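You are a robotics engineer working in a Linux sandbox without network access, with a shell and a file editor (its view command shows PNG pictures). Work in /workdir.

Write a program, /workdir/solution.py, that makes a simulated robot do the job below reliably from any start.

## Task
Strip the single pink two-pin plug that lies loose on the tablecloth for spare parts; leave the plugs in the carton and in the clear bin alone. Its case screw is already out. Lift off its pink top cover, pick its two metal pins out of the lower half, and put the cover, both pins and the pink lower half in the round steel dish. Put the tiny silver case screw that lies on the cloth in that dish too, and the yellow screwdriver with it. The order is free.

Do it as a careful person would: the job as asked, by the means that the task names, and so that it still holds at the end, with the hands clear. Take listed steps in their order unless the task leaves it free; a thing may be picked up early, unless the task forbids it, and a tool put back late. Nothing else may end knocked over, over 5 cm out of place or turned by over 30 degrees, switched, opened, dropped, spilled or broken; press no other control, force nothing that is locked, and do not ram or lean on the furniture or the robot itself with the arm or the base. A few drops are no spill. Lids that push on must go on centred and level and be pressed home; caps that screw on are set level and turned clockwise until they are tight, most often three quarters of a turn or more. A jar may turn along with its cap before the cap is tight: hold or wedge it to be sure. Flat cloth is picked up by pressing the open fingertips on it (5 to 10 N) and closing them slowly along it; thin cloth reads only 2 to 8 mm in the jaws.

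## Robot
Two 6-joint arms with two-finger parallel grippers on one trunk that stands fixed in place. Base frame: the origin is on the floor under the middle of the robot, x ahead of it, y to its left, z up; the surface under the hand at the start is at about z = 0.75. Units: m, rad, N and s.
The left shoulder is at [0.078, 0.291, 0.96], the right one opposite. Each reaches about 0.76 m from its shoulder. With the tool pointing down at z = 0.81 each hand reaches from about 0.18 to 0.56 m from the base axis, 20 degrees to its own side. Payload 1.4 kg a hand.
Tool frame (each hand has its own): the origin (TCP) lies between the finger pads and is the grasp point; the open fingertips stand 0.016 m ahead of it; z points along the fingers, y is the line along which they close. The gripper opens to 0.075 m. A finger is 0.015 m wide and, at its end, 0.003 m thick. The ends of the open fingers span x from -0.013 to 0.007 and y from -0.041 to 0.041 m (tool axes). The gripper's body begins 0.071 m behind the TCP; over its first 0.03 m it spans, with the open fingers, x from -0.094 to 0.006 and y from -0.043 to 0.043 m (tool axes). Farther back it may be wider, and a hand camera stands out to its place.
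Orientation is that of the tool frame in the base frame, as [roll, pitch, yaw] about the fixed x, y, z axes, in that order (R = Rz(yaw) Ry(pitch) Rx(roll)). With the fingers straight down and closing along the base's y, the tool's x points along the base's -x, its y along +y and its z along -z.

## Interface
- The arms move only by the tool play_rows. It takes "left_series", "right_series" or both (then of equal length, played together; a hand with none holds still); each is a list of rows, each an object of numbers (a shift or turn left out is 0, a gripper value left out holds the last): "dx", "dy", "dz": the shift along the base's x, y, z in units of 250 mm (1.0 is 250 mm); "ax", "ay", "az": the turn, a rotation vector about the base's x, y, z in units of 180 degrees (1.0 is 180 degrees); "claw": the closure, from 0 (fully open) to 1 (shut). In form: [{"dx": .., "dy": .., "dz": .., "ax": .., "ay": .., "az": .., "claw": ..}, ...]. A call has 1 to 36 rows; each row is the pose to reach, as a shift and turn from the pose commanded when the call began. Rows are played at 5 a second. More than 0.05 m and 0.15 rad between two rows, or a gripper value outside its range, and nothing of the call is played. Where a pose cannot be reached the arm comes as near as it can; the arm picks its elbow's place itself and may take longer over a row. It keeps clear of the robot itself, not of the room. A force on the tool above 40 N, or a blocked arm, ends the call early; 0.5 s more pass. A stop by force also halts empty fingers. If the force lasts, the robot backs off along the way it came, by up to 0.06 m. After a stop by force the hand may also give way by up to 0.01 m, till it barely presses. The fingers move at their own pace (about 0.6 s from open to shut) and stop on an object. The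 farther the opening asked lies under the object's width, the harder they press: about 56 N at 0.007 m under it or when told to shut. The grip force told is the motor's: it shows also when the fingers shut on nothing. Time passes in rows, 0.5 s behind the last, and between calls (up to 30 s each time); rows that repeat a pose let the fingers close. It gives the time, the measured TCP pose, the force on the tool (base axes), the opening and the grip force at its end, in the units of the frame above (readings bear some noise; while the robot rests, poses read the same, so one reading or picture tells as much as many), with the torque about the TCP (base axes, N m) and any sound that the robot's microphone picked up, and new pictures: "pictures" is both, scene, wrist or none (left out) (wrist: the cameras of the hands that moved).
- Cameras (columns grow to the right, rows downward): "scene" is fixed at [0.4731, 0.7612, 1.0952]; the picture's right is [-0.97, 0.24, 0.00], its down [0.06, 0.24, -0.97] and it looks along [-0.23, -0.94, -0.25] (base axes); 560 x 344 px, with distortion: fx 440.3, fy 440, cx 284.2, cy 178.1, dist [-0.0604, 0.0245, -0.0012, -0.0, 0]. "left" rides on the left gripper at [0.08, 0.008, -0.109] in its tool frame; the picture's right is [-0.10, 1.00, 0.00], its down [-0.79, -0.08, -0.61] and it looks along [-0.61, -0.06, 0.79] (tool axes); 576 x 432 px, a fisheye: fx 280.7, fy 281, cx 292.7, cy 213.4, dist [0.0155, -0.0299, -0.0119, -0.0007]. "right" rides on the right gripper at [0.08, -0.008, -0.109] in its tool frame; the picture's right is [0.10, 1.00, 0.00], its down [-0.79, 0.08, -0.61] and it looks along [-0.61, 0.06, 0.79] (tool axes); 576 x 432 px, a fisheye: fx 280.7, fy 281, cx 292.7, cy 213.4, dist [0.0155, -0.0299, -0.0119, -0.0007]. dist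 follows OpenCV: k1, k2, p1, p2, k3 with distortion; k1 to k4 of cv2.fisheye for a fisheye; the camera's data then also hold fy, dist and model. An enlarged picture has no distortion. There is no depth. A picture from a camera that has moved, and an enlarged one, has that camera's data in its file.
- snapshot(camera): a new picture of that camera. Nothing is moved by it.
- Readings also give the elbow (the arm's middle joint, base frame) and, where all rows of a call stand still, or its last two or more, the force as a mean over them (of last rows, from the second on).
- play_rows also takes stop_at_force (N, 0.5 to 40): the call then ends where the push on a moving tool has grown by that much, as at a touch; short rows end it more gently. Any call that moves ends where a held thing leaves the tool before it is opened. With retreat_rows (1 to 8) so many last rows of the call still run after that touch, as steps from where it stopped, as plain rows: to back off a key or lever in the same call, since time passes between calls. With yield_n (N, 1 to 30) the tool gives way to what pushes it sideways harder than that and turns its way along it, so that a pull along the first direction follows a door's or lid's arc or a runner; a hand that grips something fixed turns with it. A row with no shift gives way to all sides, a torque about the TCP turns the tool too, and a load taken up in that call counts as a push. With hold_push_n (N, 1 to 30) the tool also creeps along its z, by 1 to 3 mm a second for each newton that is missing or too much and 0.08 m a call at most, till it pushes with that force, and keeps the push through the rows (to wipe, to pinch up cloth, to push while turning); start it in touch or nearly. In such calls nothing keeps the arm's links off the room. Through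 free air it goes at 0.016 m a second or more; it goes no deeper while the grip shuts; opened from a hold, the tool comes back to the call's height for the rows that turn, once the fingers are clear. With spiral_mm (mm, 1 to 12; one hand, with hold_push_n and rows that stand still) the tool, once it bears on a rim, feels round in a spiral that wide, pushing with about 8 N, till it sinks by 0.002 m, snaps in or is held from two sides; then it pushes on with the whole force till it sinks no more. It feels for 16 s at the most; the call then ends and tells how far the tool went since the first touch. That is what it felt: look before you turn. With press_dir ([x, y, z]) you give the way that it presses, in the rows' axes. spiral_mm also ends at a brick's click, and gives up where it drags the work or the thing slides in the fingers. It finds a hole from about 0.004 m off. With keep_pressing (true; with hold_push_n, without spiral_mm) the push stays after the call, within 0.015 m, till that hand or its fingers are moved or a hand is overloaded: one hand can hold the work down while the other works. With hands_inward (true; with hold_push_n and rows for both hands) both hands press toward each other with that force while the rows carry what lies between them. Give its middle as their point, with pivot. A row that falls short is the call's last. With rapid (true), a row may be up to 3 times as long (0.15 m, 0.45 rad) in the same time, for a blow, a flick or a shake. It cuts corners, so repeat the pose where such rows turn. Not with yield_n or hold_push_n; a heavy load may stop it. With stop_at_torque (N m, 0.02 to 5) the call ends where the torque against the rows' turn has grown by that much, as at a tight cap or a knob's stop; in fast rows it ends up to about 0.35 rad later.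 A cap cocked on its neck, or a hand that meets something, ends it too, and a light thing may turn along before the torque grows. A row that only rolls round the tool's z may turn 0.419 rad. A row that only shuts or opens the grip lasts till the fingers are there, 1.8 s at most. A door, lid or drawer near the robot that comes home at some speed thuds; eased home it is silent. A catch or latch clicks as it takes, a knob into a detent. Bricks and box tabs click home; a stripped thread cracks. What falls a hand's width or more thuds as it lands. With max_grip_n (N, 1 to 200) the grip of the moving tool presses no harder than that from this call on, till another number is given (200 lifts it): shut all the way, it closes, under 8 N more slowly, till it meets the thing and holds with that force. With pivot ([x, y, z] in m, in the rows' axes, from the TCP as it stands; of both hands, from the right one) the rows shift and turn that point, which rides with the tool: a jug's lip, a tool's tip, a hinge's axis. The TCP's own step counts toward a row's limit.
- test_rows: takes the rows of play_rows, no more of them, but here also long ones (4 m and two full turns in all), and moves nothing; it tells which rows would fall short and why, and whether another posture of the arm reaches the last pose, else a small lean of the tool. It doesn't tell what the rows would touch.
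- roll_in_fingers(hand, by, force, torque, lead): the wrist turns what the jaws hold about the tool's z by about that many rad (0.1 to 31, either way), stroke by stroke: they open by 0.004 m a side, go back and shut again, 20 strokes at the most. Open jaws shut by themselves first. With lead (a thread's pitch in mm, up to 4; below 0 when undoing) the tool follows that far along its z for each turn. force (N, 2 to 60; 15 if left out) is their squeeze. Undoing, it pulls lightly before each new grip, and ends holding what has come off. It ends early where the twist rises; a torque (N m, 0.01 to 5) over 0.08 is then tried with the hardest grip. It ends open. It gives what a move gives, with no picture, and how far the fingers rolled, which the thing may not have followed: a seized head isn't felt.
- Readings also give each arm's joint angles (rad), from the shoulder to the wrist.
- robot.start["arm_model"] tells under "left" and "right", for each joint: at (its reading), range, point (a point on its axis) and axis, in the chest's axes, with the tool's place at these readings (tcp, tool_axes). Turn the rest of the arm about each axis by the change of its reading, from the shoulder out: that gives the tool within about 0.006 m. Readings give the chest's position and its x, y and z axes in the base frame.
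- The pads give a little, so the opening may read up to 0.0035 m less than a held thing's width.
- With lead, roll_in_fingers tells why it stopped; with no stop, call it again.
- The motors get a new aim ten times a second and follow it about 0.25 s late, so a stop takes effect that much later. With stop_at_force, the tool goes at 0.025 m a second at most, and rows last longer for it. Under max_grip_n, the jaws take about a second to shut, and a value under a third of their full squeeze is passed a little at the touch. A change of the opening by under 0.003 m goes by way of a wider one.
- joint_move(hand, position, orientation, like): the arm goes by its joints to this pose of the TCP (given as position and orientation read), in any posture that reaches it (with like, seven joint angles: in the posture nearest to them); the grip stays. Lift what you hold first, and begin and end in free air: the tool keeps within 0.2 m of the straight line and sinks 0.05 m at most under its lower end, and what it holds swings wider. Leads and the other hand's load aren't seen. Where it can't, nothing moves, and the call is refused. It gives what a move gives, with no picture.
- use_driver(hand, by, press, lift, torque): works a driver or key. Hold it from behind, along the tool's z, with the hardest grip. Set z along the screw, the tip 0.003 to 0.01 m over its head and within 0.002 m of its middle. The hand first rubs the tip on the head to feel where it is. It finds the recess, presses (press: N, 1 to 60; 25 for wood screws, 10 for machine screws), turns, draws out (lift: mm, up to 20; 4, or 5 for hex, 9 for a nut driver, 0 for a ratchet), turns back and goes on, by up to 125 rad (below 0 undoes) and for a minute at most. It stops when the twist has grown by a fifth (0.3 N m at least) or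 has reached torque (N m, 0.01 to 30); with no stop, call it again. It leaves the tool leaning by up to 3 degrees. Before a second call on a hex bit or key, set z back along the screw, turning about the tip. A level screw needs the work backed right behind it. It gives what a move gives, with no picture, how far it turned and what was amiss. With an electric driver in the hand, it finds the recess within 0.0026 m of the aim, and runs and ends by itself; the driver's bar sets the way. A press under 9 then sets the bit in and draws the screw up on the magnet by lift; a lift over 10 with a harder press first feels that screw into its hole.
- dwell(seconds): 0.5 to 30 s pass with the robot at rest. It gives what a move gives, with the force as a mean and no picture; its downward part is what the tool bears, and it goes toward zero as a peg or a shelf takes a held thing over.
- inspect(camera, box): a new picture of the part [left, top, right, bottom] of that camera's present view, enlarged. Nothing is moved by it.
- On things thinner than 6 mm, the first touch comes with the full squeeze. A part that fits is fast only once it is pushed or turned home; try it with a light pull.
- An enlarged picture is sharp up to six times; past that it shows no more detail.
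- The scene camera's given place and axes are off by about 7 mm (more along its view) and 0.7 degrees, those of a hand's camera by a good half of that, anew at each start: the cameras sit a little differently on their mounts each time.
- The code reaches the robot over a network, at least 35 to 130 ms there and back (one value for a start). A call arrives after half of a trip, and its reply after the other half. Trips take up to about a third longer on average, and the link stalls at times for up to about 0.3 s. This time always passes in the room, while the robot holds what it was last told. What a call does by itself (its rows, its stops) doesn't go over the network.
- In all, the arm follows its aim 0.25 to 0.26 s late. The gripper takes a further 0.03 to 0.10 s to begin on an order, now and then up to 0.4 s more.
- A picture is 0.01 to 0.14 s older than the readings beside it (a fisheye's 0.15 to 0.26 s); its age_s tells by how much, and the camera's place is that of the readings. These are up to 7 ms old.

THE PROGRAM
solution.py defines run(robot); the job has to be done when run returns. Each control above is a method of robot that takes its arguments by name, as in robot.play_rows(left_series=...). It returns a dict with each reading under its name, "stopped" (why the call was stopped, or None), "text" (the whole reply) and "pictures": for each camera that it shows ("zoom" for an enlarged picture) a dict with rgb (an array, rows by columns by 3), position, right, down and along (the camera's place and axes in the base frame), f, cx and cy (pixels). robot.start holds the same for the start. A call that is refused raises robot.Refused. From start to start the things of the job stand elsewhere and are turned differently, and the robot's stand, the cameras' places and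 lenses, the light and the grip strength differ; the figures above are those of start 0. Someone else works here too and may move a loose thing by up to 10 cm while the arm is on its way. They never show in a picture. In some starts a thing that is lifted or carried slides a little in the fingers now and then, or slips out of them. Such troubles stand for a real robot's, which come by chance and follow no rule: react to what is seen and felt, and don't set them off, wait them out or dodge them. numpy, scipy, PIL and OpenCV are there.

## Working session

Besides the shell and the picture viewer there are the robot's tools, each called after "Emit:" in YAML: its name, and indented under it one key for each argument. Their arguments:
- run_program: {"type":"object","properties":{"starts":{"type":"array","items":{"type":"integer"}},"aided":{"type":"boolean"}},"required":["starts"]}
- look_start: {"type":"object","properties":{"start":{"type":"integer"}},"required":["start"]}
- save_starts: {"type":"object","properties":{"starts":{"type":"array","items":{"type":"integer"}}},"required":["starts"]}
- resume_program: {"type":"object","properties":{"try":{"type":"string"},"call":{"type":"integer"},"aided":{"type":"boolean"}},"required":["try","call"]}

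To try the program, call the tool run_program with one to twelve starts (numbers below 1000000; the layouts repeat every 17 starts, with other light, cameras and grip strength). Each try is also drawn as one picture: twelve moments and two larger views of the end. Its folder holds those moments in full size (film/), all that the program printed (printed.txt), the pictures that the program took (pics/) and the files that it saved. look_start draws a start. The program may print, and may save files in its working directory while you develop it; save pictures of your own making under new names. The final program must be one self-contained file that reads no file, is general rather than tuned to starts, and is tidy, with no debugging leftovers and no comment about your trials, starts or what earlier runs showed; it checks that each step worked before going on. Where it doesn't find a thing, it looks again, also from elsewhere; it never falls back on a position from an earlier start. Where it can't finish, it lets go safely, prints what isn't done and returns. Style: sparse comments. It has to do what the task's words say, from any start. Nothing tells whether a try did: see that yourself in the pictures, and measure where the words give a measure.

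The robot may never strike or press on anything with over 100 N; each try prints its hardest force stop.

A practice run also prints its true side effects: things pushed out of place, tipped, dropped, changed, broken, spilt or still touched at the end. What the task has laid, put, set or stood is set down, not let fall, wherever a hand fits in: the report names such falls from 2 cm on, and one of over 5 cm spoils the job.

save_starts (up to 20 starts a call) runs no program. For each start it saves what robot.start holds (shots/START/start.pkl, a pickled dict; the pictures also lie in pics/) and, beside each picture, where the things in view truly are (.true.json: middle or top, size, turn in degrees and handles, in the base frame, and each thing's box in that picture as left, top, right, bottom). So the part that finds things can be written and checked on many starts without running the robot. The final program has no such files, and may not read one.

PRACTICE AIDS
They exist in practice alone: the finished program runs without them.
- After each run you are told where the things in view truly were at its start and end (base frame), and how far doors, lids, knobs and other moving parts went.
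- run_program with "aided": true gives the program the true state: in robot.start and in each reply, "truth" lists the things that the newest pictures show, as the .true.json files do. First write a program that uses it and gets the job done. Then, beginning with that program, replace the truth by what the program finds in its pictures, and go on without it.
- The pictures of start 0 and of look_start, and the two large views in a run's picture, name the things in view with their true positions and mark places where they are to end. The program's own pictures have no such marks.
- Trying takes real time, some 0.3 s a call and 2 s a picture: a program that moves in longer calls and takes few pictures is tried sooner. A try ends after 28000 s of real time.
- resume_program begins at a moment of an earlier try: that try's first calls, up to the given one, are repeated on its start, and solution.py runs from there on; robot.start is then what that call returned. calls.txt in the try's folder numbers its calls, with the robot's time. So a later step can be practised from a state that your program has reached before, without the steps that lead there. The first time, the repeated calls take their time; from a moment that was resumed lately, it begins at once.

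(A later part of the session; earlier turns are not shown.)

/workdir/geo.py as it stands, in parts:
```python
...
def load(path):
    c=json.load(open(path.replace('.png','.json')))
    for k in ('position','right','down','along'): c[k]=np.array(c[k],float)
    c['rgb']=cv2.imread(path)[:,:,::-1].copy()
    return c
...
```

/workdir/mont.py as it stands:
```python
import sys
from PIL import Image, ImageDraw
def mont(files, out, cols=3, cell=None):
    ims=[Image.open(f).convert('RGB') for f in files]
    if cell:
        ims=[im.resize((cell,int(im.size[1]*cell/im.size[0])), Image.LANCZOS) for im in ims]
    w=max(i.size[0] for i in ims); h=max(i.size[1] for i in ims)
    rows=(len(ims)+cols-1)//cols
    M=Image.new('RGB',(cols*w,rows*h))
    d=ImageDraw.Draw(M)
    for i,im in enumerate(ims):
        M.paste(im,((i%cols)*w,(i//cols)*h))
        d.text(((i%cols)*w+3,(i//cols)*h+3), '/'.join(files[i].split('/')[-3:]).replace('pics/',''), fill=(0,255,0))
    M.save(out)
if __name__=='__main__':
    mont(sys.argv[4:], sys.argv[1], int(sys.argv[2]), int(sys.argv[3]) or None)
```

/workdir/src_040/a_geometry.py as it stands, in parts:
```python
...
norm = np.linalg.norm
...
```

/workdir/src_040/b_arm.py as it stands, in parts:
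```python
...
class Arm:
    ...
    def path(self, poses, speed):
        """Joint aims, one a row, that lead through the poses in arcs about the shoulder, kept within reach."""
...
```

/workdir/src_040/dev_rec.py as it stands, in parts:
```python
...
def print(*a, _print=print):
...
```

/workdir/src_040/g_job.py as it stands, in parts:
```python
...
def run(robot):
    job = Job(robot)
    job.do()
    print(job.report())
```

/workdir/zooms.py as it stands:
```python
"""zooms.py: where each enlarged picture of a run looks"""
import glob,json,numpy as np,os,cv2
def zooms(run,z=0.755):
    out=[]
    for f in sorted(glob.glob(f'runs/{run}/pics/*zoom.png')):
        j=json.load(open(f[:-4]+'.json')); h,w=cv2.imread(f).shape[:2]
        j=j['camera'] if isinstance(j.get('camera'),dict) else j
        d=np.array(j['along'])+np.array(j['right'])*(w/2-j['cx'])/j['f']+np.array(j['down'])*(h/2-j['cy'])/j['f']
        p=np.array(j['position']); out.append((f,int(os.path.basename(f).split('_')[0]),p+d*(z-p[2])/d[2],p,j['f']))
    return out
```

View /tmp/last040.png

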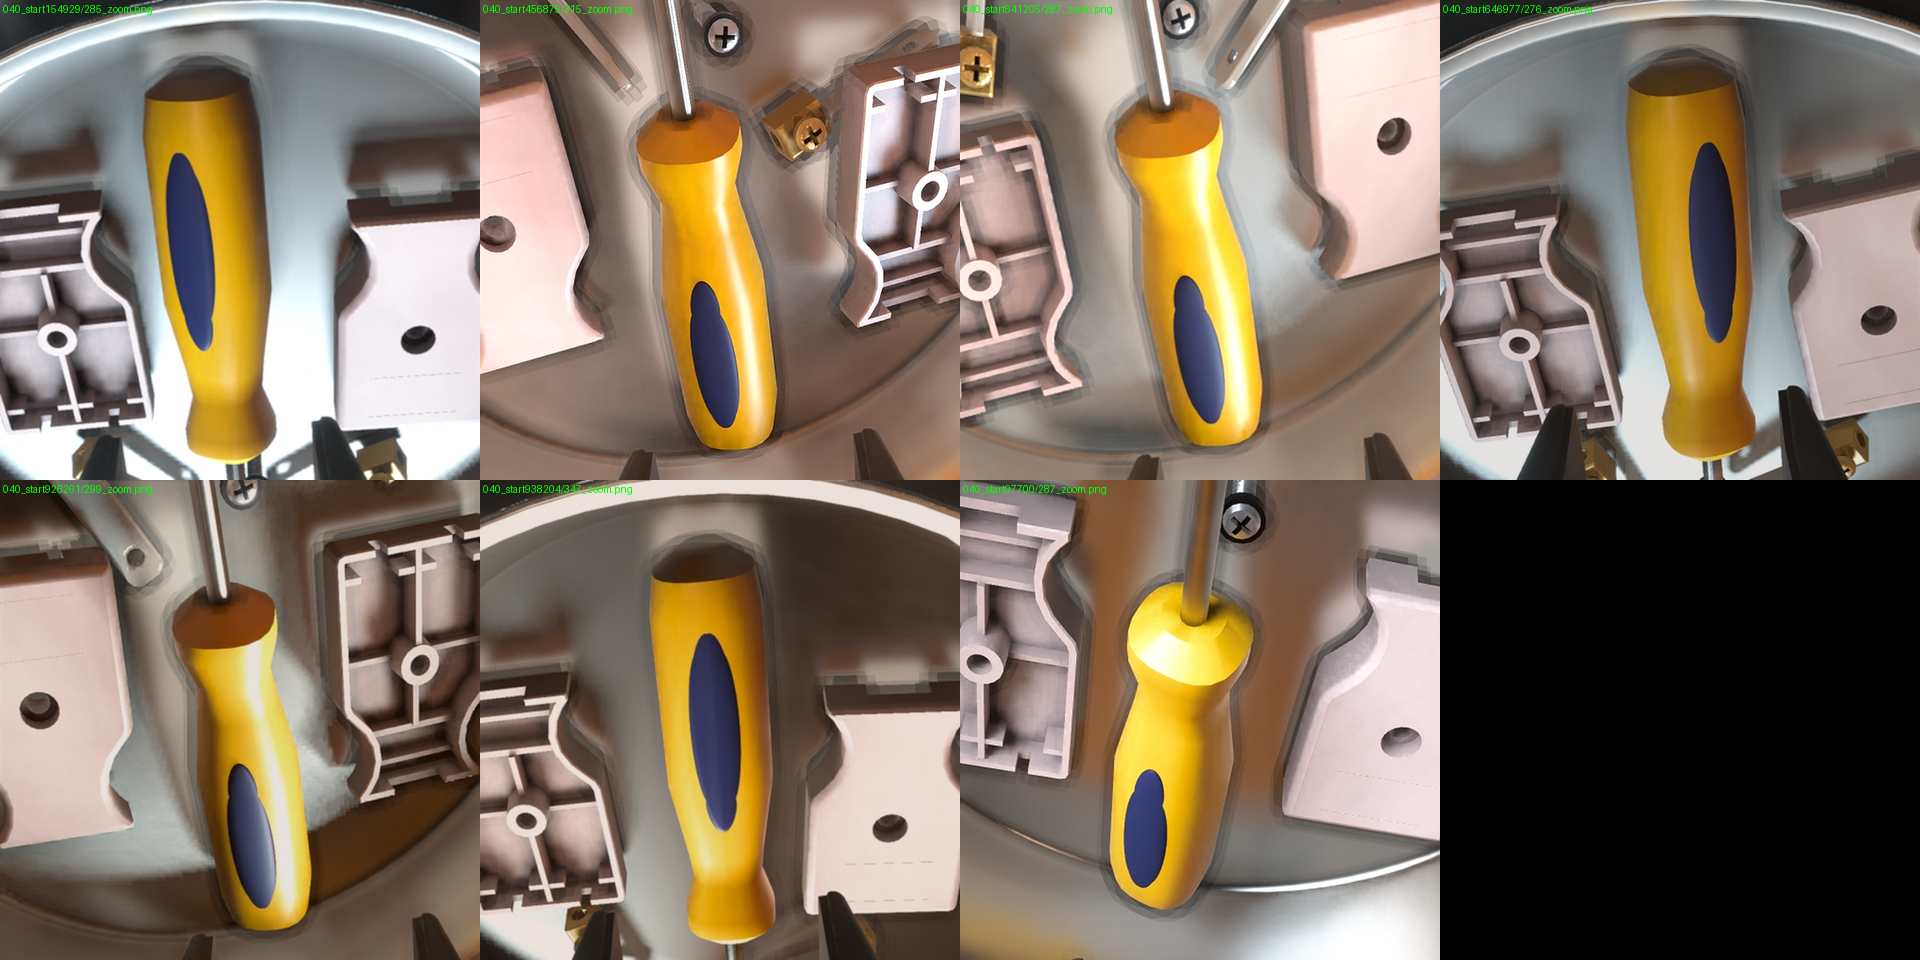

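Emit:
run_program:
  starts: [121858,666284,256194,500128,94832,489964,719585]

```text
start 121858: the program ran to its end; ended at 462 s after 313 calls; force stops 1, the hardest at 40 N; side effects: none; picture: runs/041_start121858/film.png
truly, at the start (base frame, m): plug cover middle [0.449, 0.122, 0.762], turned -90.0 degrees; parts dish top [0.411, -0.203, 0.764], turned -69.0 degrees; upper-row plug middle [0.449, 0.122, 0.754], turned -90.0 degrees; yellow screwdriver middle [0.358, 0.403, 0.759], turned 179.0 degrees; steel parts dish middle [0.411, -0.203, 0.771], turned -69.0 degrees
truly, at the end (base frame, m): plug cover middle [0.392, -0.176, 0.768], turned -136.0 degrees; parts dish top [0.411, -0.203, 0.764], turned -69.0 degrees; plug pin middle [0.375, -0.198, 0.768], turned 36.0 degrees; plug pin middle [0.407, -0.234, 0.768], turned 85.0 degrees; upper-row plug middle [0.441, -0.216, 0.768], turned -132.0 degrees; case screw middle [0.399, -0.217, 0.771], turned -40.0 degrees; yellow screwdriver middle [0.394, -0.212, 0.784], turned -141.0 degrees; terminal screw middle [0.417, -0.235, 0.772], turned to 0.0 degrees (shut 720.0, open 0.0); terminal screw middle [0.381, -0.206, 0.772], turned to 0.0 degrees (shut 720.0, open 0.0); steel parts dish middle [0.411, -0.203, 0.771], turned -69.0 degrees; remote control middle [0.579, 0.52, 0.761], turned -92.0 degrees
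truly, parts that move: terminal screw turns from 720 (shut) to 0 (open) degrees: 0 at the start, 0 to 0 on the way, 0 at the end; previous channel key slides from 0 (shut) to 1 (open) mm: -0 at the start, -0 to -0 on the way, -0 at the end; next channel key slides from 0 (shut) to 1 (open) mm: -0 at the start, -0 to -0 on the way, -0 at the end; carton lock tab turns from 0 (shut) to 120 (open) degrees: 165 at the start, 165 to 165 on the way, 165 at the end; wide carton flap turns from 0 (shut) to 120 (open) degrees: 214 at the start, 214 to 214 on the way, 214 at the end; narrow carton flap turns from 0 (shut) to 120 (open) degrees: 103 at the start, 103 to 103 on the way, 103 at the end; terminal screw turns from 720 (shut) to 0 (open) degrees: 0 at the start, 0 to 0 on the way, 0 at the end; terminal screw turns from 720 (shut) to 0 (open) degrees: 0 at the start, 0 to 0 on the way, 0 at the end
stopped in row 1 (left hand): the force on the tool passed its limit at 40 N (the readings are from after the stop); the commanded pose is now the measured one
Everything is in the dish.

start 666284: the program ran to its end; ended at 393 s after 277 calls; force stops 0; side effects: none; picture: runs/041_start666284/film.png
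truly, at the start (base frame, m): plug cover middle [0.429, 0.0, 0.762], turned -90.0 degrees; parts dish top [0.381, -0.166, 0.764], turned -165.0 degrees; plug pin middle [0.501, -0.044, 0.754], turned -148.0 degrees; plug pin middle [0.473, 0.115, 0.754], turned 21.0 degrees; upper-row plug middle [0.429, 0.0, 0.754], turned -90.0 degrees; yellow screwdriver middle [0.366, 0.145, 0.759], turned 120.0 degrees; steel parts dish middle [0.381, -0.166, 0.771], turned -165.0 degrees
truly, at the end (base frame, m): plug cover middle [0.391, -0.199, 0.768], turned -52.0 degrees; parts dish top [0.381, -0.166, 0.764], turned -165.0 degrees; plug pin middle [0.418, -0.165, 0.768], turned -33.0 degrees; plug pin middle [0.377, -0.131, 0.768], turned 32.0 degrees; upper-row plug middle [0.353, -0.149, 0.768], turned -57.0 degrees; case screw middle [0.397, -0.156, 0.771], turned 88.0 degrees; yellow screwdriver middle [0.392, -0.151, 0.784], turned 35.0 degrees; steel parts dish middle [0.381, -0.166, 0.771], turned -165.0 degrees; terminal screw middle [0.412, -0.174, 0.772], turned to 0.0 degrees (shut 720.0, open 0.0); terminal screw middle [0.382, -0.139, 0.772], turned to 0.0 degrees (shut 720.0, open 0.0); remote control middle [0.629, 0.47, 0.761], turned -92.0 degrees
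truly, parts that move: terminal screw turns from 720 (shut) to 0 (open) degrees: 0 at the start, 0 to 0 on the way, 0 at the end; terminal screw turns from 720 (shut) to 0 (open) degrees: 0 at the start, 0 to 0 on the way, 0 at the end; carton lock tab turns from 0 (shut) to 120 (open) degrees: 165 at the start, 165 to 165 on the way, 165 at the end; wide carton flap turns from 0 (shut) to 120 (open) degrees: 214 at the start, 214 to 214 on the way, 214 at the end; previous channel key slides from 0 (shut) to 1 (open) mm: -0 at the start, -0 to -0 on the way, -0 at the end; next channel key slides from 0 (shut) to 1 (open) mm: -0 at the start, -0 to -0 on the way, -0 at the end; terminal screw turns from 720 (shut) to 0 (open) degrees: 0 at the start, 0 to 0 on the way, 0 at the end; volume down key slides from 0 (shut) to 1 (open) mm: -0 at the start, -0 to -0 on the way, -0 at the end
Everything is in the dish.

start 256194: the program ran to its end; ended at 378 s after 277 calls; force stops 0; side effects: none; picture: runs/041_start256194/film.png
truly, at the start (base frame, m): plug cover middle [0.409, 0.0, 0.762], turned -90.0 degrees; parts dish top [0.372, -0.173, 0.764], turned -148.0 degrees; plug pin middle [0.436, 0.077, 0.754], turned 51.0 degrees; plug pin middle [0.482, -0.027, 0.754], turned 38.0 degrees; upper-row plug middle [0.409, 0.0, 0.754], turned -90.0 degrees; yellow screwdriver middle [0.45, 0.287, 0.759], turned 50.0 degrees; steel parts dish middle [0.372, -0.173, 0.771], turned -148.0 degrees
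truly, at the end (base frame, m): plug cover middle [0.381, -0.144, 0.768], turned -132.0 degrees; parts dish top [0.372, -0.173, 0.764], turned -148.0 degrees; plug pin middle [0.38, -0.204, 0.768], turned -64.0 degrees; plug pin middle [0.405, -0.178, 0.768], turned 161.0 degrees; upper-row plug middle [0.341, -0.189, 0.768], turned -128.0 degrees; case screw middle [0.387, -0.185, 0.771], turned 141.0 degrees; yellow screwdriver middle [0.381, -0.181, 0.784], turned -42.0 degrees; terminal screw middle [0.371, -0.209, 0.772], turned to 0.1 degrees (shut 720.0, open 0.0); steel parts dish middle [0.372, -0.173, 0.771], turned -148.0 degrees; terminal screw middle [0.408, -0.168, 0.772], turned to 0.0 degrees (shut 720.0, open 0.0); remote control middle [0.629, 0.47, 0.761], turned -92.0 degrees
truly, parts that move: terminal screw turns from 720 (shut) to 0 (open) degrees: 0 at the start, 0 to 0.1 on the way, 0.1 at the end; terminal screw turns from 720 (shut) to 0 (open) degrees: 0 at the start, 0 to 0 on the way, 0 at the end; terminal screw turns from 720 (shut) to 0 (open) degrees: 0 at the start, 0 to 0 on the way, 0 at the end; previous channel key slides from 0 (shut) to 1 (open) mm: -0 at the start, -0 to -0 on the way, -0 at the end; next channel key slides from 0 (shut) to 1 (open) mm: -0 at the start, -0 to -0 on the way, -0 at the end; volume down key slides from 0 (shut) to 1 (open) mm: -0 at the start, -0 to -0 on the way, -0 at the end; volume up key slides from 0 (shut) to 1 (open) mm: -0 at the start, -0 to -0 on the way, -0 at the end; carton lock tab turns from 0 (shut) to 120 (open) degrees: 165 at the start, 165 to 165 on the way, 165 at the end
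Everything is in the dish.

start 500128: the program ran to its end; ended at 399 s after 291 calls; force stops 0; side effects: none; picture: runs/041_start500128/film.png
truly, at the start (base frame, m): plug cover middle [0.449, 0.032, 0.762], turned -90.0 degrees; parts dish top [0.508, -0.102, 0.764], turned 102.0 degrees; plug pin middle [0.558, 0.122, 0.754], turned 29.0 degrees; plug pin middle [0.428, 0.089, 0.754], turned 57.0 degrees; upper-row plug middle [0.449, 0.032, 0.754], turned -90.0 degrees; yellow screwdriver middle [0.361, 0.229, 0.759], turned 49.0 degrees; steel parts dish middle [0.508, -0.102, 0.771], turned 102.0 degrees; remote control middle [0.579, 0.47, 0.761], turned -92.0 degrees; socket box middle [0.7, -0.192, 0.769], turned -62.0 degrees
truly, at the end (base frame, m): plug cover middle [0.479, -0.122, 0.768], turned -144.0 degrees; parts dish top [0.508, -0.102, 0.764], turned 102.0 degrees; plug pin middle [0.52, -0.131, 0.768], turned 43.0 degrees; plug pin middle [0.535, -0.093, 0.768], turned 34.0 degrees; upper-row plug middle [0.516, -0.072, 0.772], turned -125.0 degrees; case screw middle [0.518, -0.11, 0.766], turned -125.0 degrees; yellow screwdriver middle [0.516, -0.11, 0.784], turned -37.0 degrees; remote control middle [0.579, 0.47, 0.761], turned -92.0 degrees; terminal screw middle [0.527, -0.139, 0.772], turned to 0.0 degrees (shut 720.0, open 0.0); hex nut middle [0.447, 0.028, 0.751], turned -90.0 degrees
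truly, parts that move: terminal screw turns from 720 (shut) to 0 (open) degrees: 0 at the start, 0 to 0 on the way, 0 at the end; terminal screw turns from 720 (shut) to 0 (open) degrees: 0 at the start, 0 to 0 on the way, 0 at the end; wide carton flap turns from 0 (shut) to 120 (open) degrees: 214 at the start, 214 to 214 on the way, 214 at the end; carton lock tab turns from 0 (shut) to 120 (open) degrees: 165 at the start, 165 to 165 on the way, 165 at the end; previous channel key slides from 0 (shut) to 1 (open) mm: -0 at the start, -0 to -0 on the way, -0 at the end; next channel key slides from 0 (shut) to 1 (open) mm: -0 at the start, -0 to -0 on the way, -0 at the end; volume down key slides from 0 (shut) to 1 (open) mm: -0 at the start, -0 to -0 on the way, -0 at the end; volume up key slides from 0 (shut) to 1 (open) mm: -0 at the start, -0 to -0 on the way, -0 at the end
Everything is in the dish.

start 94832: the program ran to its end; ended at 381 s after 268 calls; force stops 0; side effects: none; picture: runs/041_start94832/film.png
truly, at the start (base frame, m): plug cover middle [0.499, -0.043, 0.762], turned -90.0 degrees; parts dish top [0.386, -0.281, 0.764], turned 53.0 degrees; plug pin middle [0.527, -0.118, 0.754], turned 29.0 degrees; plug pin middle [0.451, 0.008, 0.754], turned -89.0 degrees; upper-row plug middle [0.499, -0.043, 0.754], turned -90.0 degrees; yellow screwdriver middle [0.488, 0.219, 0.759], turned 55.0 degrees; steel parts dish middle [0.386, -0.281, 0.771], turned 53.0 degrees
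truly, at the end (base frame, m): plug cover middle [0.398, -0.312, 0.768], turned -51.0 degrees; parts dish top [0.386, -0.281, 0.764], turned 53.0 degrees; plug pin middle [0.417, -0.272, 0.766], turned -76.0 degrees; plug pin middle [0.393, -0.249, 0.768], turned -88.0 degrees; upper-row plug middle [0.355, -0.268, 0.768], turned -48.0 degrees; case screw middle [0.398, -0.268, 0.771], turned 19.0 degrees; yellow screwdriver middle [0.391, -0.287, 0.786], turned -39.0 degrees; steel parts dish middle [0.386, -0.281, 0.771], turned 53.0 degrees; terminal screw middle [0.383, -0.249, 0.772], turned to 0.0 degrees (shut 720.0, open 0.0); remote control middle [0.629, 0.52, 0.761], turned -92.0 degrees
truly, parts that move: terminal screw turns from 720 (shut) to 0 (open) degrees: 0 at the start, 0 to 0 on the way, 0 at the end; carton lock tab turns from 0 (shut) to 120 (open) degrees: 165 at the start, 165 to 165 on the way, 165 at the end; wide carton flap turns from 0 (shut) to 120 (open) degrees: 214 at the start, 214 to 214 on the way, 214 at the end; narrow carton flap turns from 0 (shut) to 120 (open) degrees: 103 at the start, 103 to 103 on the way, 103 at the end; previous channel key slides from 0 (shut) to 1 (open) mm: -0 at the start, -0 to -0 on the way, -0 at the end; next channel key slides from 0 (shut) to 1 (open) mm: -0 at the start, -0 to -0 on the way, -0 at the end; terminal screw turns from 720 (shut) to 0 (open) degrees: 0 at the start, 0 to 0 on the way, 0 at the end; red wire turns from -90 (shut) to 90 (open) degrees: -0 at the start, -0 to -0 on the way, -0 at the end
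Everything is in the dish.

start 489964: the program ran to its end; ended at 390 s after 266 calls; force stops 0; side effects: none; picture: runs/041_start489964/film.png
truly, at the start (base frame, m): plug cover middle [0.38, 0.254, 0.762], turned -45.0 degrees; parts dish top [0.452, 0.013, 0.764], turned -27.0 degrees; plug pin middle [0.463, 0.388, 0.754], turned 66.0 degrees; plug pin middle [0.38, 0.34, 0.754], turned -174.0 degrees; upper-row plug middle [0.38, 0.254, 0.754], turned -45.0 degrees; yellow screwdriver middle [0.282, 0.441, 0.759], turned -100.0 degrees; steel parts dish middle [0.452, 0.013, 0.771], turned -27.0 degrees
truly, at the end (base frame, m): plug cover middle [0.421, 0.046, 0.769], turned -52.0 degrees; parts dish top [0.452, 0.013, 0.764], turned -27.0 degrees; plug pin middle [0.453, 0.052, 0.766], turned 29.0 degrees; plug pin middle [0.485, 0.014, 0.768], turned 0.0 degrees; upper-row plug middle [0.458, -0.019, 0.768], turned -59.0 degrees; case screw middle [0.462, 0.027, 0.766], turned 31.0 degrees; yellow screwdriver middle [0.46, 0.031, 0.784], turned 39.0 degrees; hex nut middle [0.378, 0.255, 0.751], turned -44.0 degrees; remote control middle [0.112, 0.706, 0.761], turned -47.0 degrees; wide carton flap middle [0.389, 0.744, 0.841], turned to 214.0 degrees (shut 0.0, open 120.0); plug carton middle [0.505, 0.744, 0.822], turned -13.0 degrees; test lamp lead middle [0.122, 0.744, 0.634]
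truly, parts that move: terminal screw turns from 720 (shut) to 0 (open) degrees: 0 at the start, 0 to 0 on the way, 0 at the end; terminal screw turns from 720 (shut) to 0 (open) degrees: 0 at the start, 0 to 0 on the way, 0 at the end; red wire root turns from -90 (shut) to 90 (open) degrees: -0 at the start, -0 to -0 on the way, -0 at the end; red wire turns from -90 (shut) to 90 (open) degrees: -0 at the start, -0 to -0 on the way, -0 at the end; terminal screw turns from 720 (shut) to 0 (open) degrees: 0 at the start, 0 to 0 on the way, 0 at the end; carton lock tab turns from 0 (shut) to 120 (open) degrees: 165 at the start, 165 to 165 on the way, 165 at the end; narrow carton flap turns from 0 (shut) to 120 (open) degrees: 103 at the start, 103 to 103 on the way, 103 at the end; wide carton flap turns from 0 (shut) to 120 (open) degrees: 214 at the start, 214 to 214 on the way, 214 at the end
Everything is in the dish.

start 719585: the program ran to its end; ended at 339 s after 256 calls; force stops 0; side effects: none; picture: runs/041_start719585/film.png
truly, at the start (base frame, m): plug cover middle [0.436, 0.0, 0.762], turned -90.0 degrees; parts dish top [0.384, -0.211, 0.764], turned 156.0 degrees; plug pin middle [0.383, 0.052, 0.754], turned 148.0 degrees; plug pin middle [0.358, 0.097, 0.754], turned 84.0 degrees; upper-row plug middle [0.436, 0.0, 0.754], turned -90.0 degrees; yellow screwdriver middle [0.502, 0.224, 0.759], turned 8.0 degrees; steel parts dish middle [0.384, -0.211, 0.771], turned 156.0 degrees
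truly, at the end (base frame, m): plug cover middle [0.398, -0.182, 0.768], turned -127.0 degrees; parts dish top [0.384, -0.211, 0.764], turned 156.0 degrees; plug pin middle [0.417, -0.218, 0.768], turned 159.0 degrees; plug pin middle [0.393, -0.24, 0.768], turned 29.0 degrees; upper-row plug middle [0.357, -0.228, 0.768], turned -131.0 degrees; case screw middle [0.398, -0.225, 0.771], turned 67.0 degrees; yellow screwdriver middle [0.393, -0.218, 0.784], turned -44.0 degrees; steel parts dish middle [0.384, -0.211, 0.771], turned 156.0 degrees; terminal screw middle [0.421, -0.209, 0.772], turned to 0.0 degrees (shut 720.0, open 0.0)
truly, parts that move: terminal screw turns from 720 (shut) to 0 (open) degrees: 0 at the start, 0 to 0 on the way, 0 at the end; carton lock tab turns from 0 (shut) to 120 (open) degrees: 165 at the start, 165 to 165 on the way, 165 at the end; wide carton flap turns from 0 (shut) to 120 (open) degrees: 214 at the start, 214 to 214 on the way, 214 at the end; previous channel key slides from 0 (shut) to 1 (open) mm: -0 at the start, -0 to -0 on the way, -0 at the end; next channel key slides from 0 (shut) to 1 (open) mm: -0 at the start, -0 to -0 on the way, -0 at the end; volume down key slides from 0 (shut) to 1 (open) mm: -0 at the start, -0 to -0 on the way, -0 at the end; volume up key slides from 0 (shut) to 1 (open) mm: -0 at the start, -0 to -0 on the way, -0 at the end; terminal screw turns from 720 (shut) to 0 (open) degrees: 0 at the start, 0 to 0 on the way, 0 at the end
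Everything is in the dish.
```

```bash
cd /workdir; python3 - <<'EOF'
import glob,subprocess,numpy as np
from zooms import zooms
fs=[f for f,n,p,c,ff in zooms('040_start938204') if np.linalg.norm(p[:2]-[0.434,0.028])<0.08]
fs+=sorted(glob.glob('runs/040_start938204/film/*'))[-2:]
print(fs)
subprocess.run(['python3','mont.py','/tmp/z938204.png','4','480',*fs])
EOF
grep -n -i "stop" runs/041_start121858/calls.txt | head; head -5 runs/041_start121858/calls.txt; cat src/e_rig.py
```

```text
['runs/040_start938204/pics/176_zoom.png', 'runs/040_start938204/pics/210_zoom.png', 'runs/040_start938204/pics/246_zoom.png', 'runs/040_start938204/pics/282_zoom.png', 'runs/040_start938204/pics/314_zoom.png', 'runs/040_start938204/pics/347_zoom.png', 'runs/040_start938204/film/10_401s.png', 'runs/040_start938204/film/11_484s.png']
1 1.1 s dwell
2 1.2 s snapshot
3 1.3 s inspect
4 1.5 s inspect
5 2.1 s snapshot
# Poses of the left hand (x, y, z, yaw, pitch); the right hand's are mirrored.
SURVEY = [(0.40, 0.16, 0.93, -0.3, 0.0), (0.38, 0.13, 0.86, 0.7, 0.0), (0.53, 0.14, 0.88, -0.2, 0.45),
          (0.48, 0.34, 0.92, 0.5, 0.15), (0.33, 0.33, 0.85, -1.2, -0.1), (0.29, 0.17, 0.90, -0.5, -0.25)]
PARK = (0.25, 0.42, 0.92, 0.6, 0.0)


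def hand_pose(arm, x, y, z, yaw, pitch):
    return np.array([x, arm.side * y, z]), attitude(arm.side * yaw, pitch)


class Rig:
    """The robot, moving and seeing in the frame of the cloth map."""

    def __init__(self, robot):
        self.robot = robot
        self.arms = [Arm(robot.start, name) for name in ('left', 'right')]
        self.cloth, self.views = ClothMap([]), []
        self.bare = self.table = None

    def other(self, arm):
        return self.arms[arm.side > 0]

    def call(self, name, **arguments):
        try:
            reply = getattr(self.robot, name)(**arguments)
        except self.robot.Refused as refusal:
            raise Trouble(f'{name} was refused: {refusal}')
        for arm in self.arms:
            if arm.name + '_position' in reply:
                arm.read(reply)
        return reply

    def play(self, aims, **options):
        """Plays joint aims {arm: rows}."""
        count = max(map(len, aims.values()))
        aims = {arm: list(q) + [q[-1]] * (count - len(q)) for arm, q in aims.items()}
        for first in range(0, count, 36):
            series = {arm.name + '_series': arm.rows(q[first:first + 36], arm.opening) for arm, q in aims.items()}
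            reply = self.call('play_rows', **series, pictures='none', **options)
            for arm, q in aims.items():
                arm.aim = q[first:first + 36][-1]
            short = 'out of reach' in reply['text']
            if not reply['stopped'] and not short and any(norm(arm.lead()) > 0.02 for arm in aims):
                self.rest()
                short = any(norm(arm.lead()) > 0.03 for arm in aims)
            if reply['stopped'] or short:
                for arm in aims:
                    arm.aim, arm.astray = arm.q, True
                    arm.least_room = min(arm.least_room + 0.1 * short, 0.55)
                    if 'force' in str(reply['stopped']) and arm.q[2] < 0.85:
                        arm.least_bend = min(arm.least_bend + 0.1, 0.85)
                raise Trouble(reply['stopped'] or 'the arm fell short')

    def regain(self, arm):
        """A stop leaves the commanded pose unknown; this sets it anew."""
        aim = arm.q
        p, R = arm.chain(aim)[:2]
        self.call('joint_move', hand=arm.name, position=p.tolist(), like=np.insert(aim, 2, 0).tolist(),
                  orientation=Rotation.from_matrix(R).as_euler('xyz').tolist())
        arm.aim, arm.astray = aim, False
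        debug('regained', arm.lead() * 1000)

    def rest(self):
        for _ in range(8):
            before = np.array([arm.pose[0] for arm in self.arms])
            self.call('dwell', seconds=0.5)
            if np.abs([arm.pose[0] for arm in self.arms] - before).max() < 0.0005:
                break

    def move(self, arm, *poses, speed=0.03):
        if poses:
            aims = arm.path(poses, speed)
            self.play({arm: aims + aims[-1:] * 2})

    def grip(self, arm, opening, **options):
        arm.opening = min(opening, FULL_OPEN)
        self.play({arm: [arm.aim] * 3}, **options)

    def settle(self, arm, p, within):
        """Creeps to the place and takes the strain off the sticky joints; False if something is in the way."""
        debug('settling', (arm.pose[0] - p) * 1000, arm.lead() * 1000)
        for tries in range(30):
            error = p - arm.pose[0]
            if norm(error * [0.6, 0.6, 1]) < within * (1 + 0.04 * tries) or norm(arm.lead()) > 0.013:
                break
            self.play({arm: [arm.shifted_aim(np.clip(0.6 * error, -0.004, 0.004))] * 2})
        debug('settled', tries, (arm.pose[0] - p) * 1000, arm.lead() * 1000)
        self.play({arm: [arm.q] * 2})
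        return norm(error) < 0.002 + 2 * within

    def place_view(self, arm, picture):
        view = View(picture)
        view.t, view.R = arm.camera(arm.q)[:2]
        p, R = arm.pose
        for side, k in grid((-1, 1), range(len(FINGER) - 1)):
            view.hide(p + finger_points(np.linspace(*FINGER[k:k + 2, 0], 3), side, max(arm.width, 0)) @ R.T)
        view.hide(p + grid((0.008, -0.04, -0.09), (-0.05, 0, 0.05), (-0.075, -0.12)) @ R.T)
        if arm.load is not None:
            view.hide(p + arm.load @ R.T)
        if view.dist is not None:
            view.clear &= cv2.circle(0 * view.clear, np.int32(view.centre), int(view.focal[0]), 1, -1)
        slack = 0.001 if arm.measured else 0.01
        view.clear = cv2.erode(view.clear, disc(1 + slack * view.focal[0] / 0.15))
        return view

    def snapshot(self, arm):
        return self.call('snapshot', camera=arm.name)['pictures'][arm.name]

    def look(self, arm):
        """A hand picture, located on the cloth; the arm learns its true place from it."""
        self.rest()
        view = arm.wide = self.place_view(arm, self.snapshot(arm))
        debug_before = arm.pose[0]
        view.located = self.cloth.locate(view) or self.cloth.locate(view, rough=True)
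        if view.located:
            arm.learn(view)
        debug('look', arm.name, view.located, (arm.pose[0] - debug_before) * 1000)
        return view

    def enlarge(self, arm, u, size):
        u = np.clip(u, size, arm.wide.size - size)
        box = np.int32(np.r_[u - size, u + size]).tolist()
        return self.call('inspect', camera=arm.name, box=box)['pictures']['zoom']

    def zoom(self, arm, point, half):
        """A close view from above, after a look, that reaches up to half metres to each side of the point."""
        wide = arm.wide
        u = wide.project(point)
        size = max(min(half * wide.per_metre(point), (305 - norm(u - wide.centre)) / 1.41, 100), 48)
        view = self.place_view(arm, self.enlarge(arm, u, size))
        return view.from_above(point, half, np.clip(view.per_metre(point), 2500, min(6000, 350 / half)))

    def measure_fingers(self, arm):
        ends = np.array([(-0.012, s * FULL_OPEN / 2, 0) for s in (-1, 1)]) @ arm.mount[0] + arm.tip_in_camera
        arm.measure_fingers([View(self.enlarge(arm, u, 58)) for u in arm.wide.pixels(ends)])

    def survey(self, poses):
        """Maps the cloth with both hands and finds the arms' errors."""
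        shots = []
        for k in range(-1, len(poses)):
            if k >= 0:
                aims = {arm: arm.path([hand_pose(arm, *poses[k if arm.side > 0 else -1 - k])], 0.035)
                        for arm in self.arms}
                self.play({arm: q + q[-1:] * 2 for arm, q in aims.items()})
            self.rest()
            for arm in self.arms:
                picture = self.snapshot(arm)
                arm.wide = View(picture)
                if not arm.measured:
                    self.measure_fingers(arm)
                arm.wide = self.place_view(arm, picture)
                shots.append((arm, arm.q, arm.wide))
        self.calibrate(shots)

    def calibrate(self, shots):
        """Joins the survey's pictures, given as (arm, joint angles, view), into the map."""
        views = [view for _, _, view in shots]
        for _ in range(2):
            counts = adjust_bundle(views, [features_of(*pattern_of(view)) for view in views], match_features, 0.001)
            debug('features', counts)
        views = [view for view, count in zip(views, counts) if count > 30]
        for _ in range(2):
            table = ClothMap(views).table()[1]
            marks = [(pattern, weight * table) for pattern, weight in map(pattern_of, views)]
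            counts = adjust_bundle(views, marks, lambda a, b: match_patches(a, b, 4, 20, 0.8), 0.0003)
            views = [view for view, count in zip(views, counts) if count > 50]
            debug('matches', counts)
        for arm in self.arms:
            arm.sightings = [(q, view.t, view.R) for owner, q, view in shots if owner is arm and view in views]
            if len(arm.sightings) < 3 or not arm.measured:
                raise Trouble(f"the {arm.name} hand's camera could not be calibrated")
        gauge = fit_arms(self.arms)
        self.views = views
        for view in self.views:
            view.t, view.R = regauge(gauge, view.t, view.R)
        self.cloth = ClothMap(self.views)
        self.bare, self.table = self.cloth.table()

    def extend_map(self, view):
        if view.located:
            self.cloth.add(view)
            bare, table = self.cloth.table()
            self.bare, self.table = self.bare | bare, self.table | table
```

View /tmp/z938204.png

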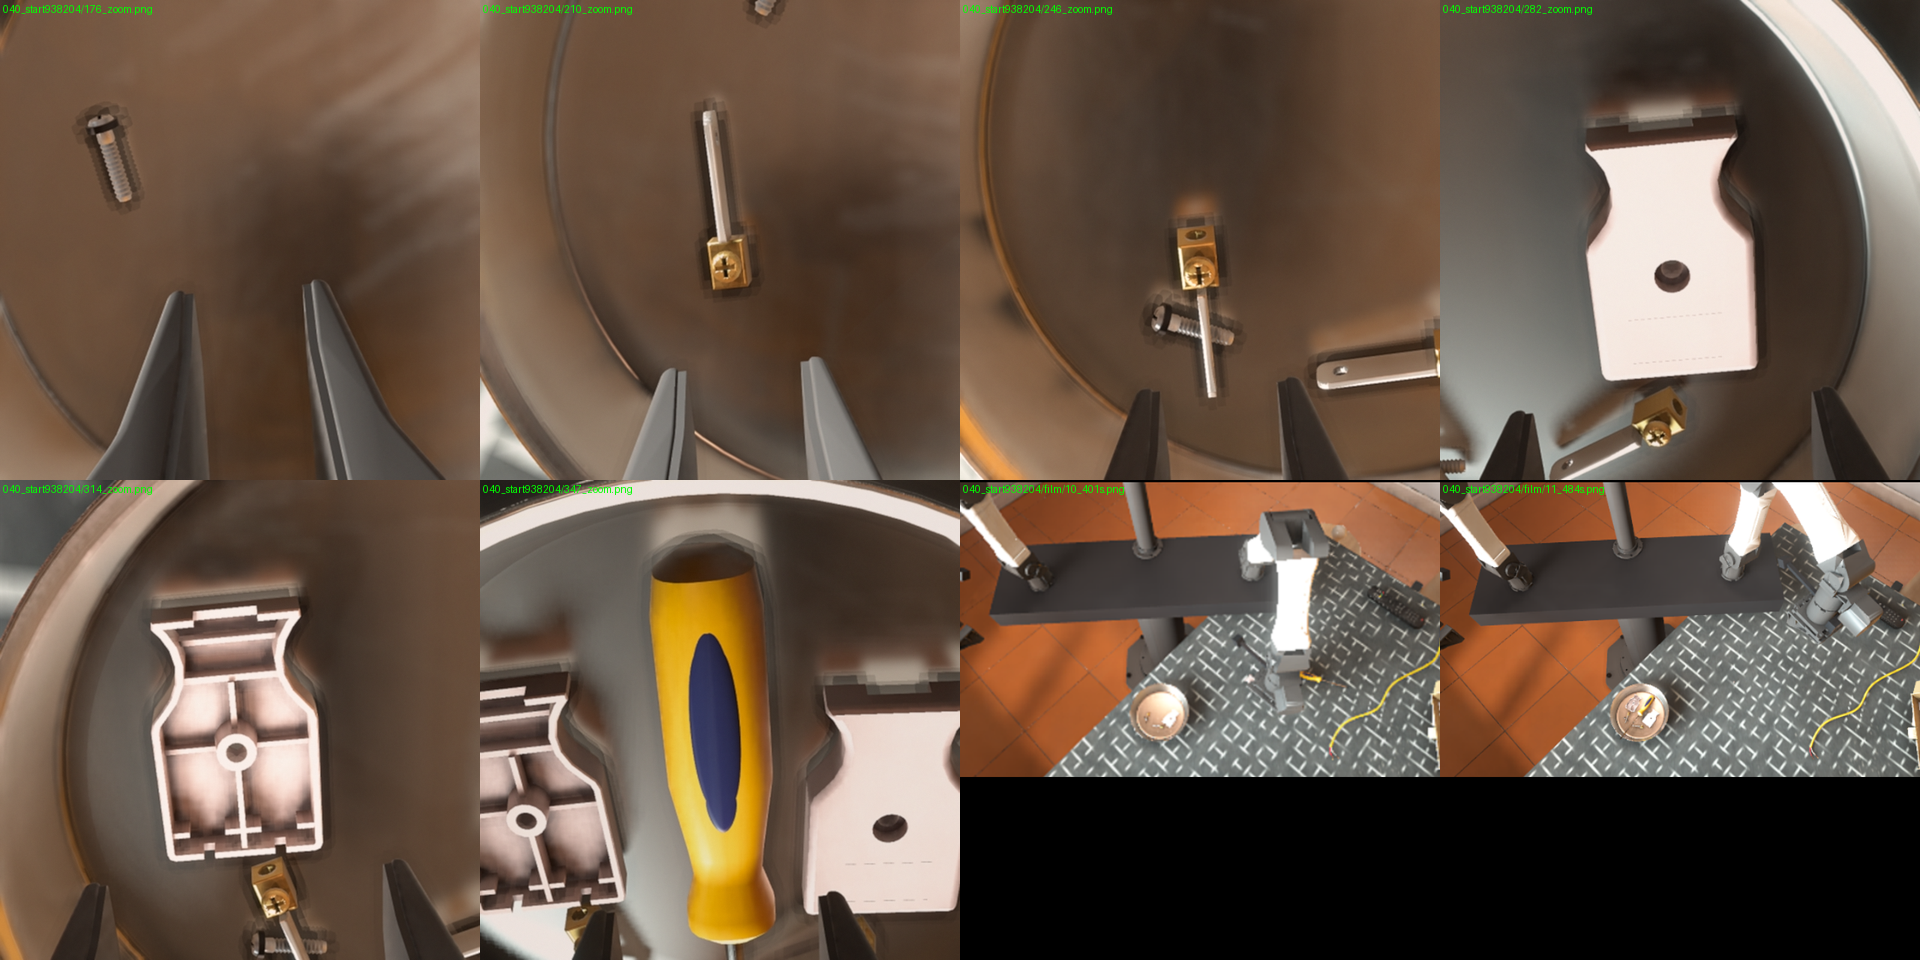

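```bash
cd /workdir; n=$(grep joint_move runs/041_start121858/calls.txt | head -1 | cut -d' ' -f1); echo $n; sed -n "$((n-25)),$((n+20))p" runs/041_start121858/calls.txt | tr '\n' ';'; ls runs/041_start121858 runs/041_start121858/film; python3 - <<'EOF'
import glob,json,numpy as np,os
for f in sorted(glob.glob('runs/041_start121858/pics/*.json')):
    j=json.load(open(f)); j=j['camera'] if isinstance(j.get('camera'),dict) else j
    if 'position' in j and 'zoom' not in f: print(os.path.basename(f),np.round(j['position'],3),np.round(j['along'],2))
EOF
```

```text
137
112 155.8 s play_rows;113 157.3 s play_rows;114 158.7 s play_rows;115 160.4 s play_rows;116 161.5 s dwell;117 161.8 s snapshot;118 162.3 s inspect;119 163.6 s play_rows;120 168.4 s play_rows;121 173.2 s play_rows;122 174.4 s dwell;123 174.5 s snapshot;124 175.2 s inspect;125 177.5 s play_rows;126 180.0 s play_rows;127 181.1 s dwell;128 181.2 s snapshot;129 183.3 s play_rows;130 184.4 s play_rows;131 185.4 s play_rows;132 186.4 s play_rows;133 187.5 s play_rows;134 189.0 s play_rows;135 190.3 s play_rows;136 192.5 s play_rows;137 193.3 s joint_move;138 195.9 s play_rows;139 197.1 s dwell;140 197.2 s snapshot;141 197.9 s inspect;142 198.2 s inspect;143 201.3 s play_rows;144 202.4 s dwell;145 202.6 s snapshot;146 203.2 s inspect;147 205.7 s play_rows;148 208.7 s play_rows;149 209.9 s dwell;150 211.1 s dwell;151 212.2 s dwell;152 212.3 s snapshot;153 214.2 s play_rows;154 215.2 s play_rows;155 216.3 s play_rows;156 217.3 s play_rows;157 218.4 s play_rows;runs/041_start121858:
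calls.txt
film
film.png
pics
printed.txt
solution.py

runs/041_start121858/film:
00_0s.png
01_26s.png
02_66s.png
03_88s.png
04_107s.png
05_142s.png
06_173s.png
07_217s.png
08_261s.png
09_322s.png
10_379s.png
11_462s.png
000_left.json [0.208 0.173 1.093] [ 0.61 -0.07 -0.79]
000_right.json [ 0.186 -0.067  1.093] [ 0.61  0.07 -0.79]
000_scene.json [-0.416  0.762  1.66 ] [ 0.56 -0.54 -0.63]
002_left.json [0.208 0.173 1.093] [ 0.61 -0.07 -0.79]
005_right.json [ 0.186 -0.067  1.093] [ 0.61  0.07 -0.79]
011_left.json [0.322 0.189 1.062] [ 0.57 -0.24 -0.78]
012_right.json [ 0.254 -0.198  1.045] [ 0.32  0.25 -0.91]
015_left.json [0.316 0.082 0.988] [ 0.5   0.34 -0.8 ]
016_right.json [ 0.314 -0.394  0.982] [ 0.13  0.51 -0.85]
020_left.json [0.405 0.168 0.965] [ 0.87 -0.23 -0.44]
021_right.json [ 0.389 -0.299  1.034] [ 0.67 -0.29 -0.68]
025_left.json [0.391 0.3   1.032] [ 0.66  0.3  -0.69]
026_right.json [ 0.408 -0.172  0.96 ] [ 0.87  0.23 -0.43]
030_left.json [0.312 0.394 0.984] [ 0.13 -0.52 -0.85]
031_right.json [ 0.313 -0.082  0.984] [ 0.5  -0.34 -0.79]
034_left.json [0.252 0.198 1.046] [ 0.32 -0.25 -0.91]
035_right.json [ 0.325 -0.19   1.057] [ 0.57  0.24 -0.78]
040_left.json [0.318 0.388 0.963] [ 0.54  0.1  -0.84]
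046_left.json [0.386 0.158 0.965] [ 0.47 -0.3  -0.83]
051_left.json [0.397 0.11  0.95 ] [ 0.56 -0.42 -0.71]
064_left.json [0.42  0.136 0.93 ] [ 0.65 -0.39 -0.65]
072_left.json [0.357 0.206 0.957] [ 0.48 -0.24 -0.84]
081_left.json [0.424 0.237 0.957] [ 0.6  -0.19 -0.77]
091_left.json [0.528 0.215 0.922] [ 0.68 -0.6  -0.42]
097_left.json [0.235 0.235 0.96 ] [ 0.46 -0.28 -0.84]
106_right.json [0.208 0.252 0.986] [ 0.36 -0.13 -0.92]
112_right.json [0.305 0.122 0.84 ] [-0.39  0.87 -0.29]
125_right.json [ 0.34  -0.336  0.878] [ 0.43  0.85 -0.32]
137_right.json [ 0.333 -0.338  0.891] [ 0.42  0.84 -0.34]
144_left.json [0.388 0.166 0.918] [ 0.88 -0.06 -0.48]
149_left.json [0.394 0.164 0.852] [ 0.88 -0.06 -0.47]
163_left.json [0.424 0.19  0.948] [ 0.65 -0.28 -0.7 ]
168_left.json [0.393 0.163 0.91 ] [ 0.87 -0.04 -0.49]
176_left.json [0.393 0.161 0.85 ] [ 0.88 -0.04 -0.47]
190_left.json [ 0.31  -0.099  0.887] [ 0.49 -0.81 -0.31]
202_left.json [ 0.305 -0.089  0.892] [ 0.48 -0.81 -0.35]
209_right.json [ 0.44  -0.067  0.908] [ 0.76  0.54 -0.37]
214_right.json [ 0.447 -0.074  0.84 ] [ 0.68  0.63 -0.37]
225_right.json [ 0.303 -0.216  0.902] [ 0.86 -0.07 -0.5 ]
237_right.json [ 0.294 -0.221  0.917] [ 0.85 -0.08 -0.53]
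245_left.json [0.329 0.132 0.919] [ 0.87 -0.09 -0.48]
250_left.json [0.331 0.13  0.861] [ 0.88 -0.08 -0.47]
261_left.json [0.323 0.135 0.914] [ 0.86 -0.08 -0.5 ]
264_left.json [ 0.312 -0.081  0.892] [ 0.59 -0.74 -0.33]
277_left.json [ 0.307 -0.075  0.894] [ 0.57 -0.73 -0.38]
283_left.json [0.33  0.13  0.914] [ 0.87 -0.08 -0.49]
288_left.json [0.332 0.13  0.851] [ 0.88 -0.07 -0.47]
300_left.json [ 0.35  -0.114  0.872] [ 0.65 -0.75 -0.15]
311_left.json [ 0.346 -0.108  0.876] [ 0.64 -0.74 -0.19]
321_left.json [0.285 0.416 0.925] [ 0.82 -0.1  -0.56]
327_left.json [0.284 0.415 0.861] [ 0.83 -0.09 -0.55]
337_left.json [ 0.318 -0.218  0.938] [ 0.73  0.23 -0.65]
348_left.json [ 0.316 -0.214  0.945] [ 0.71  0.25 -0.66]
```

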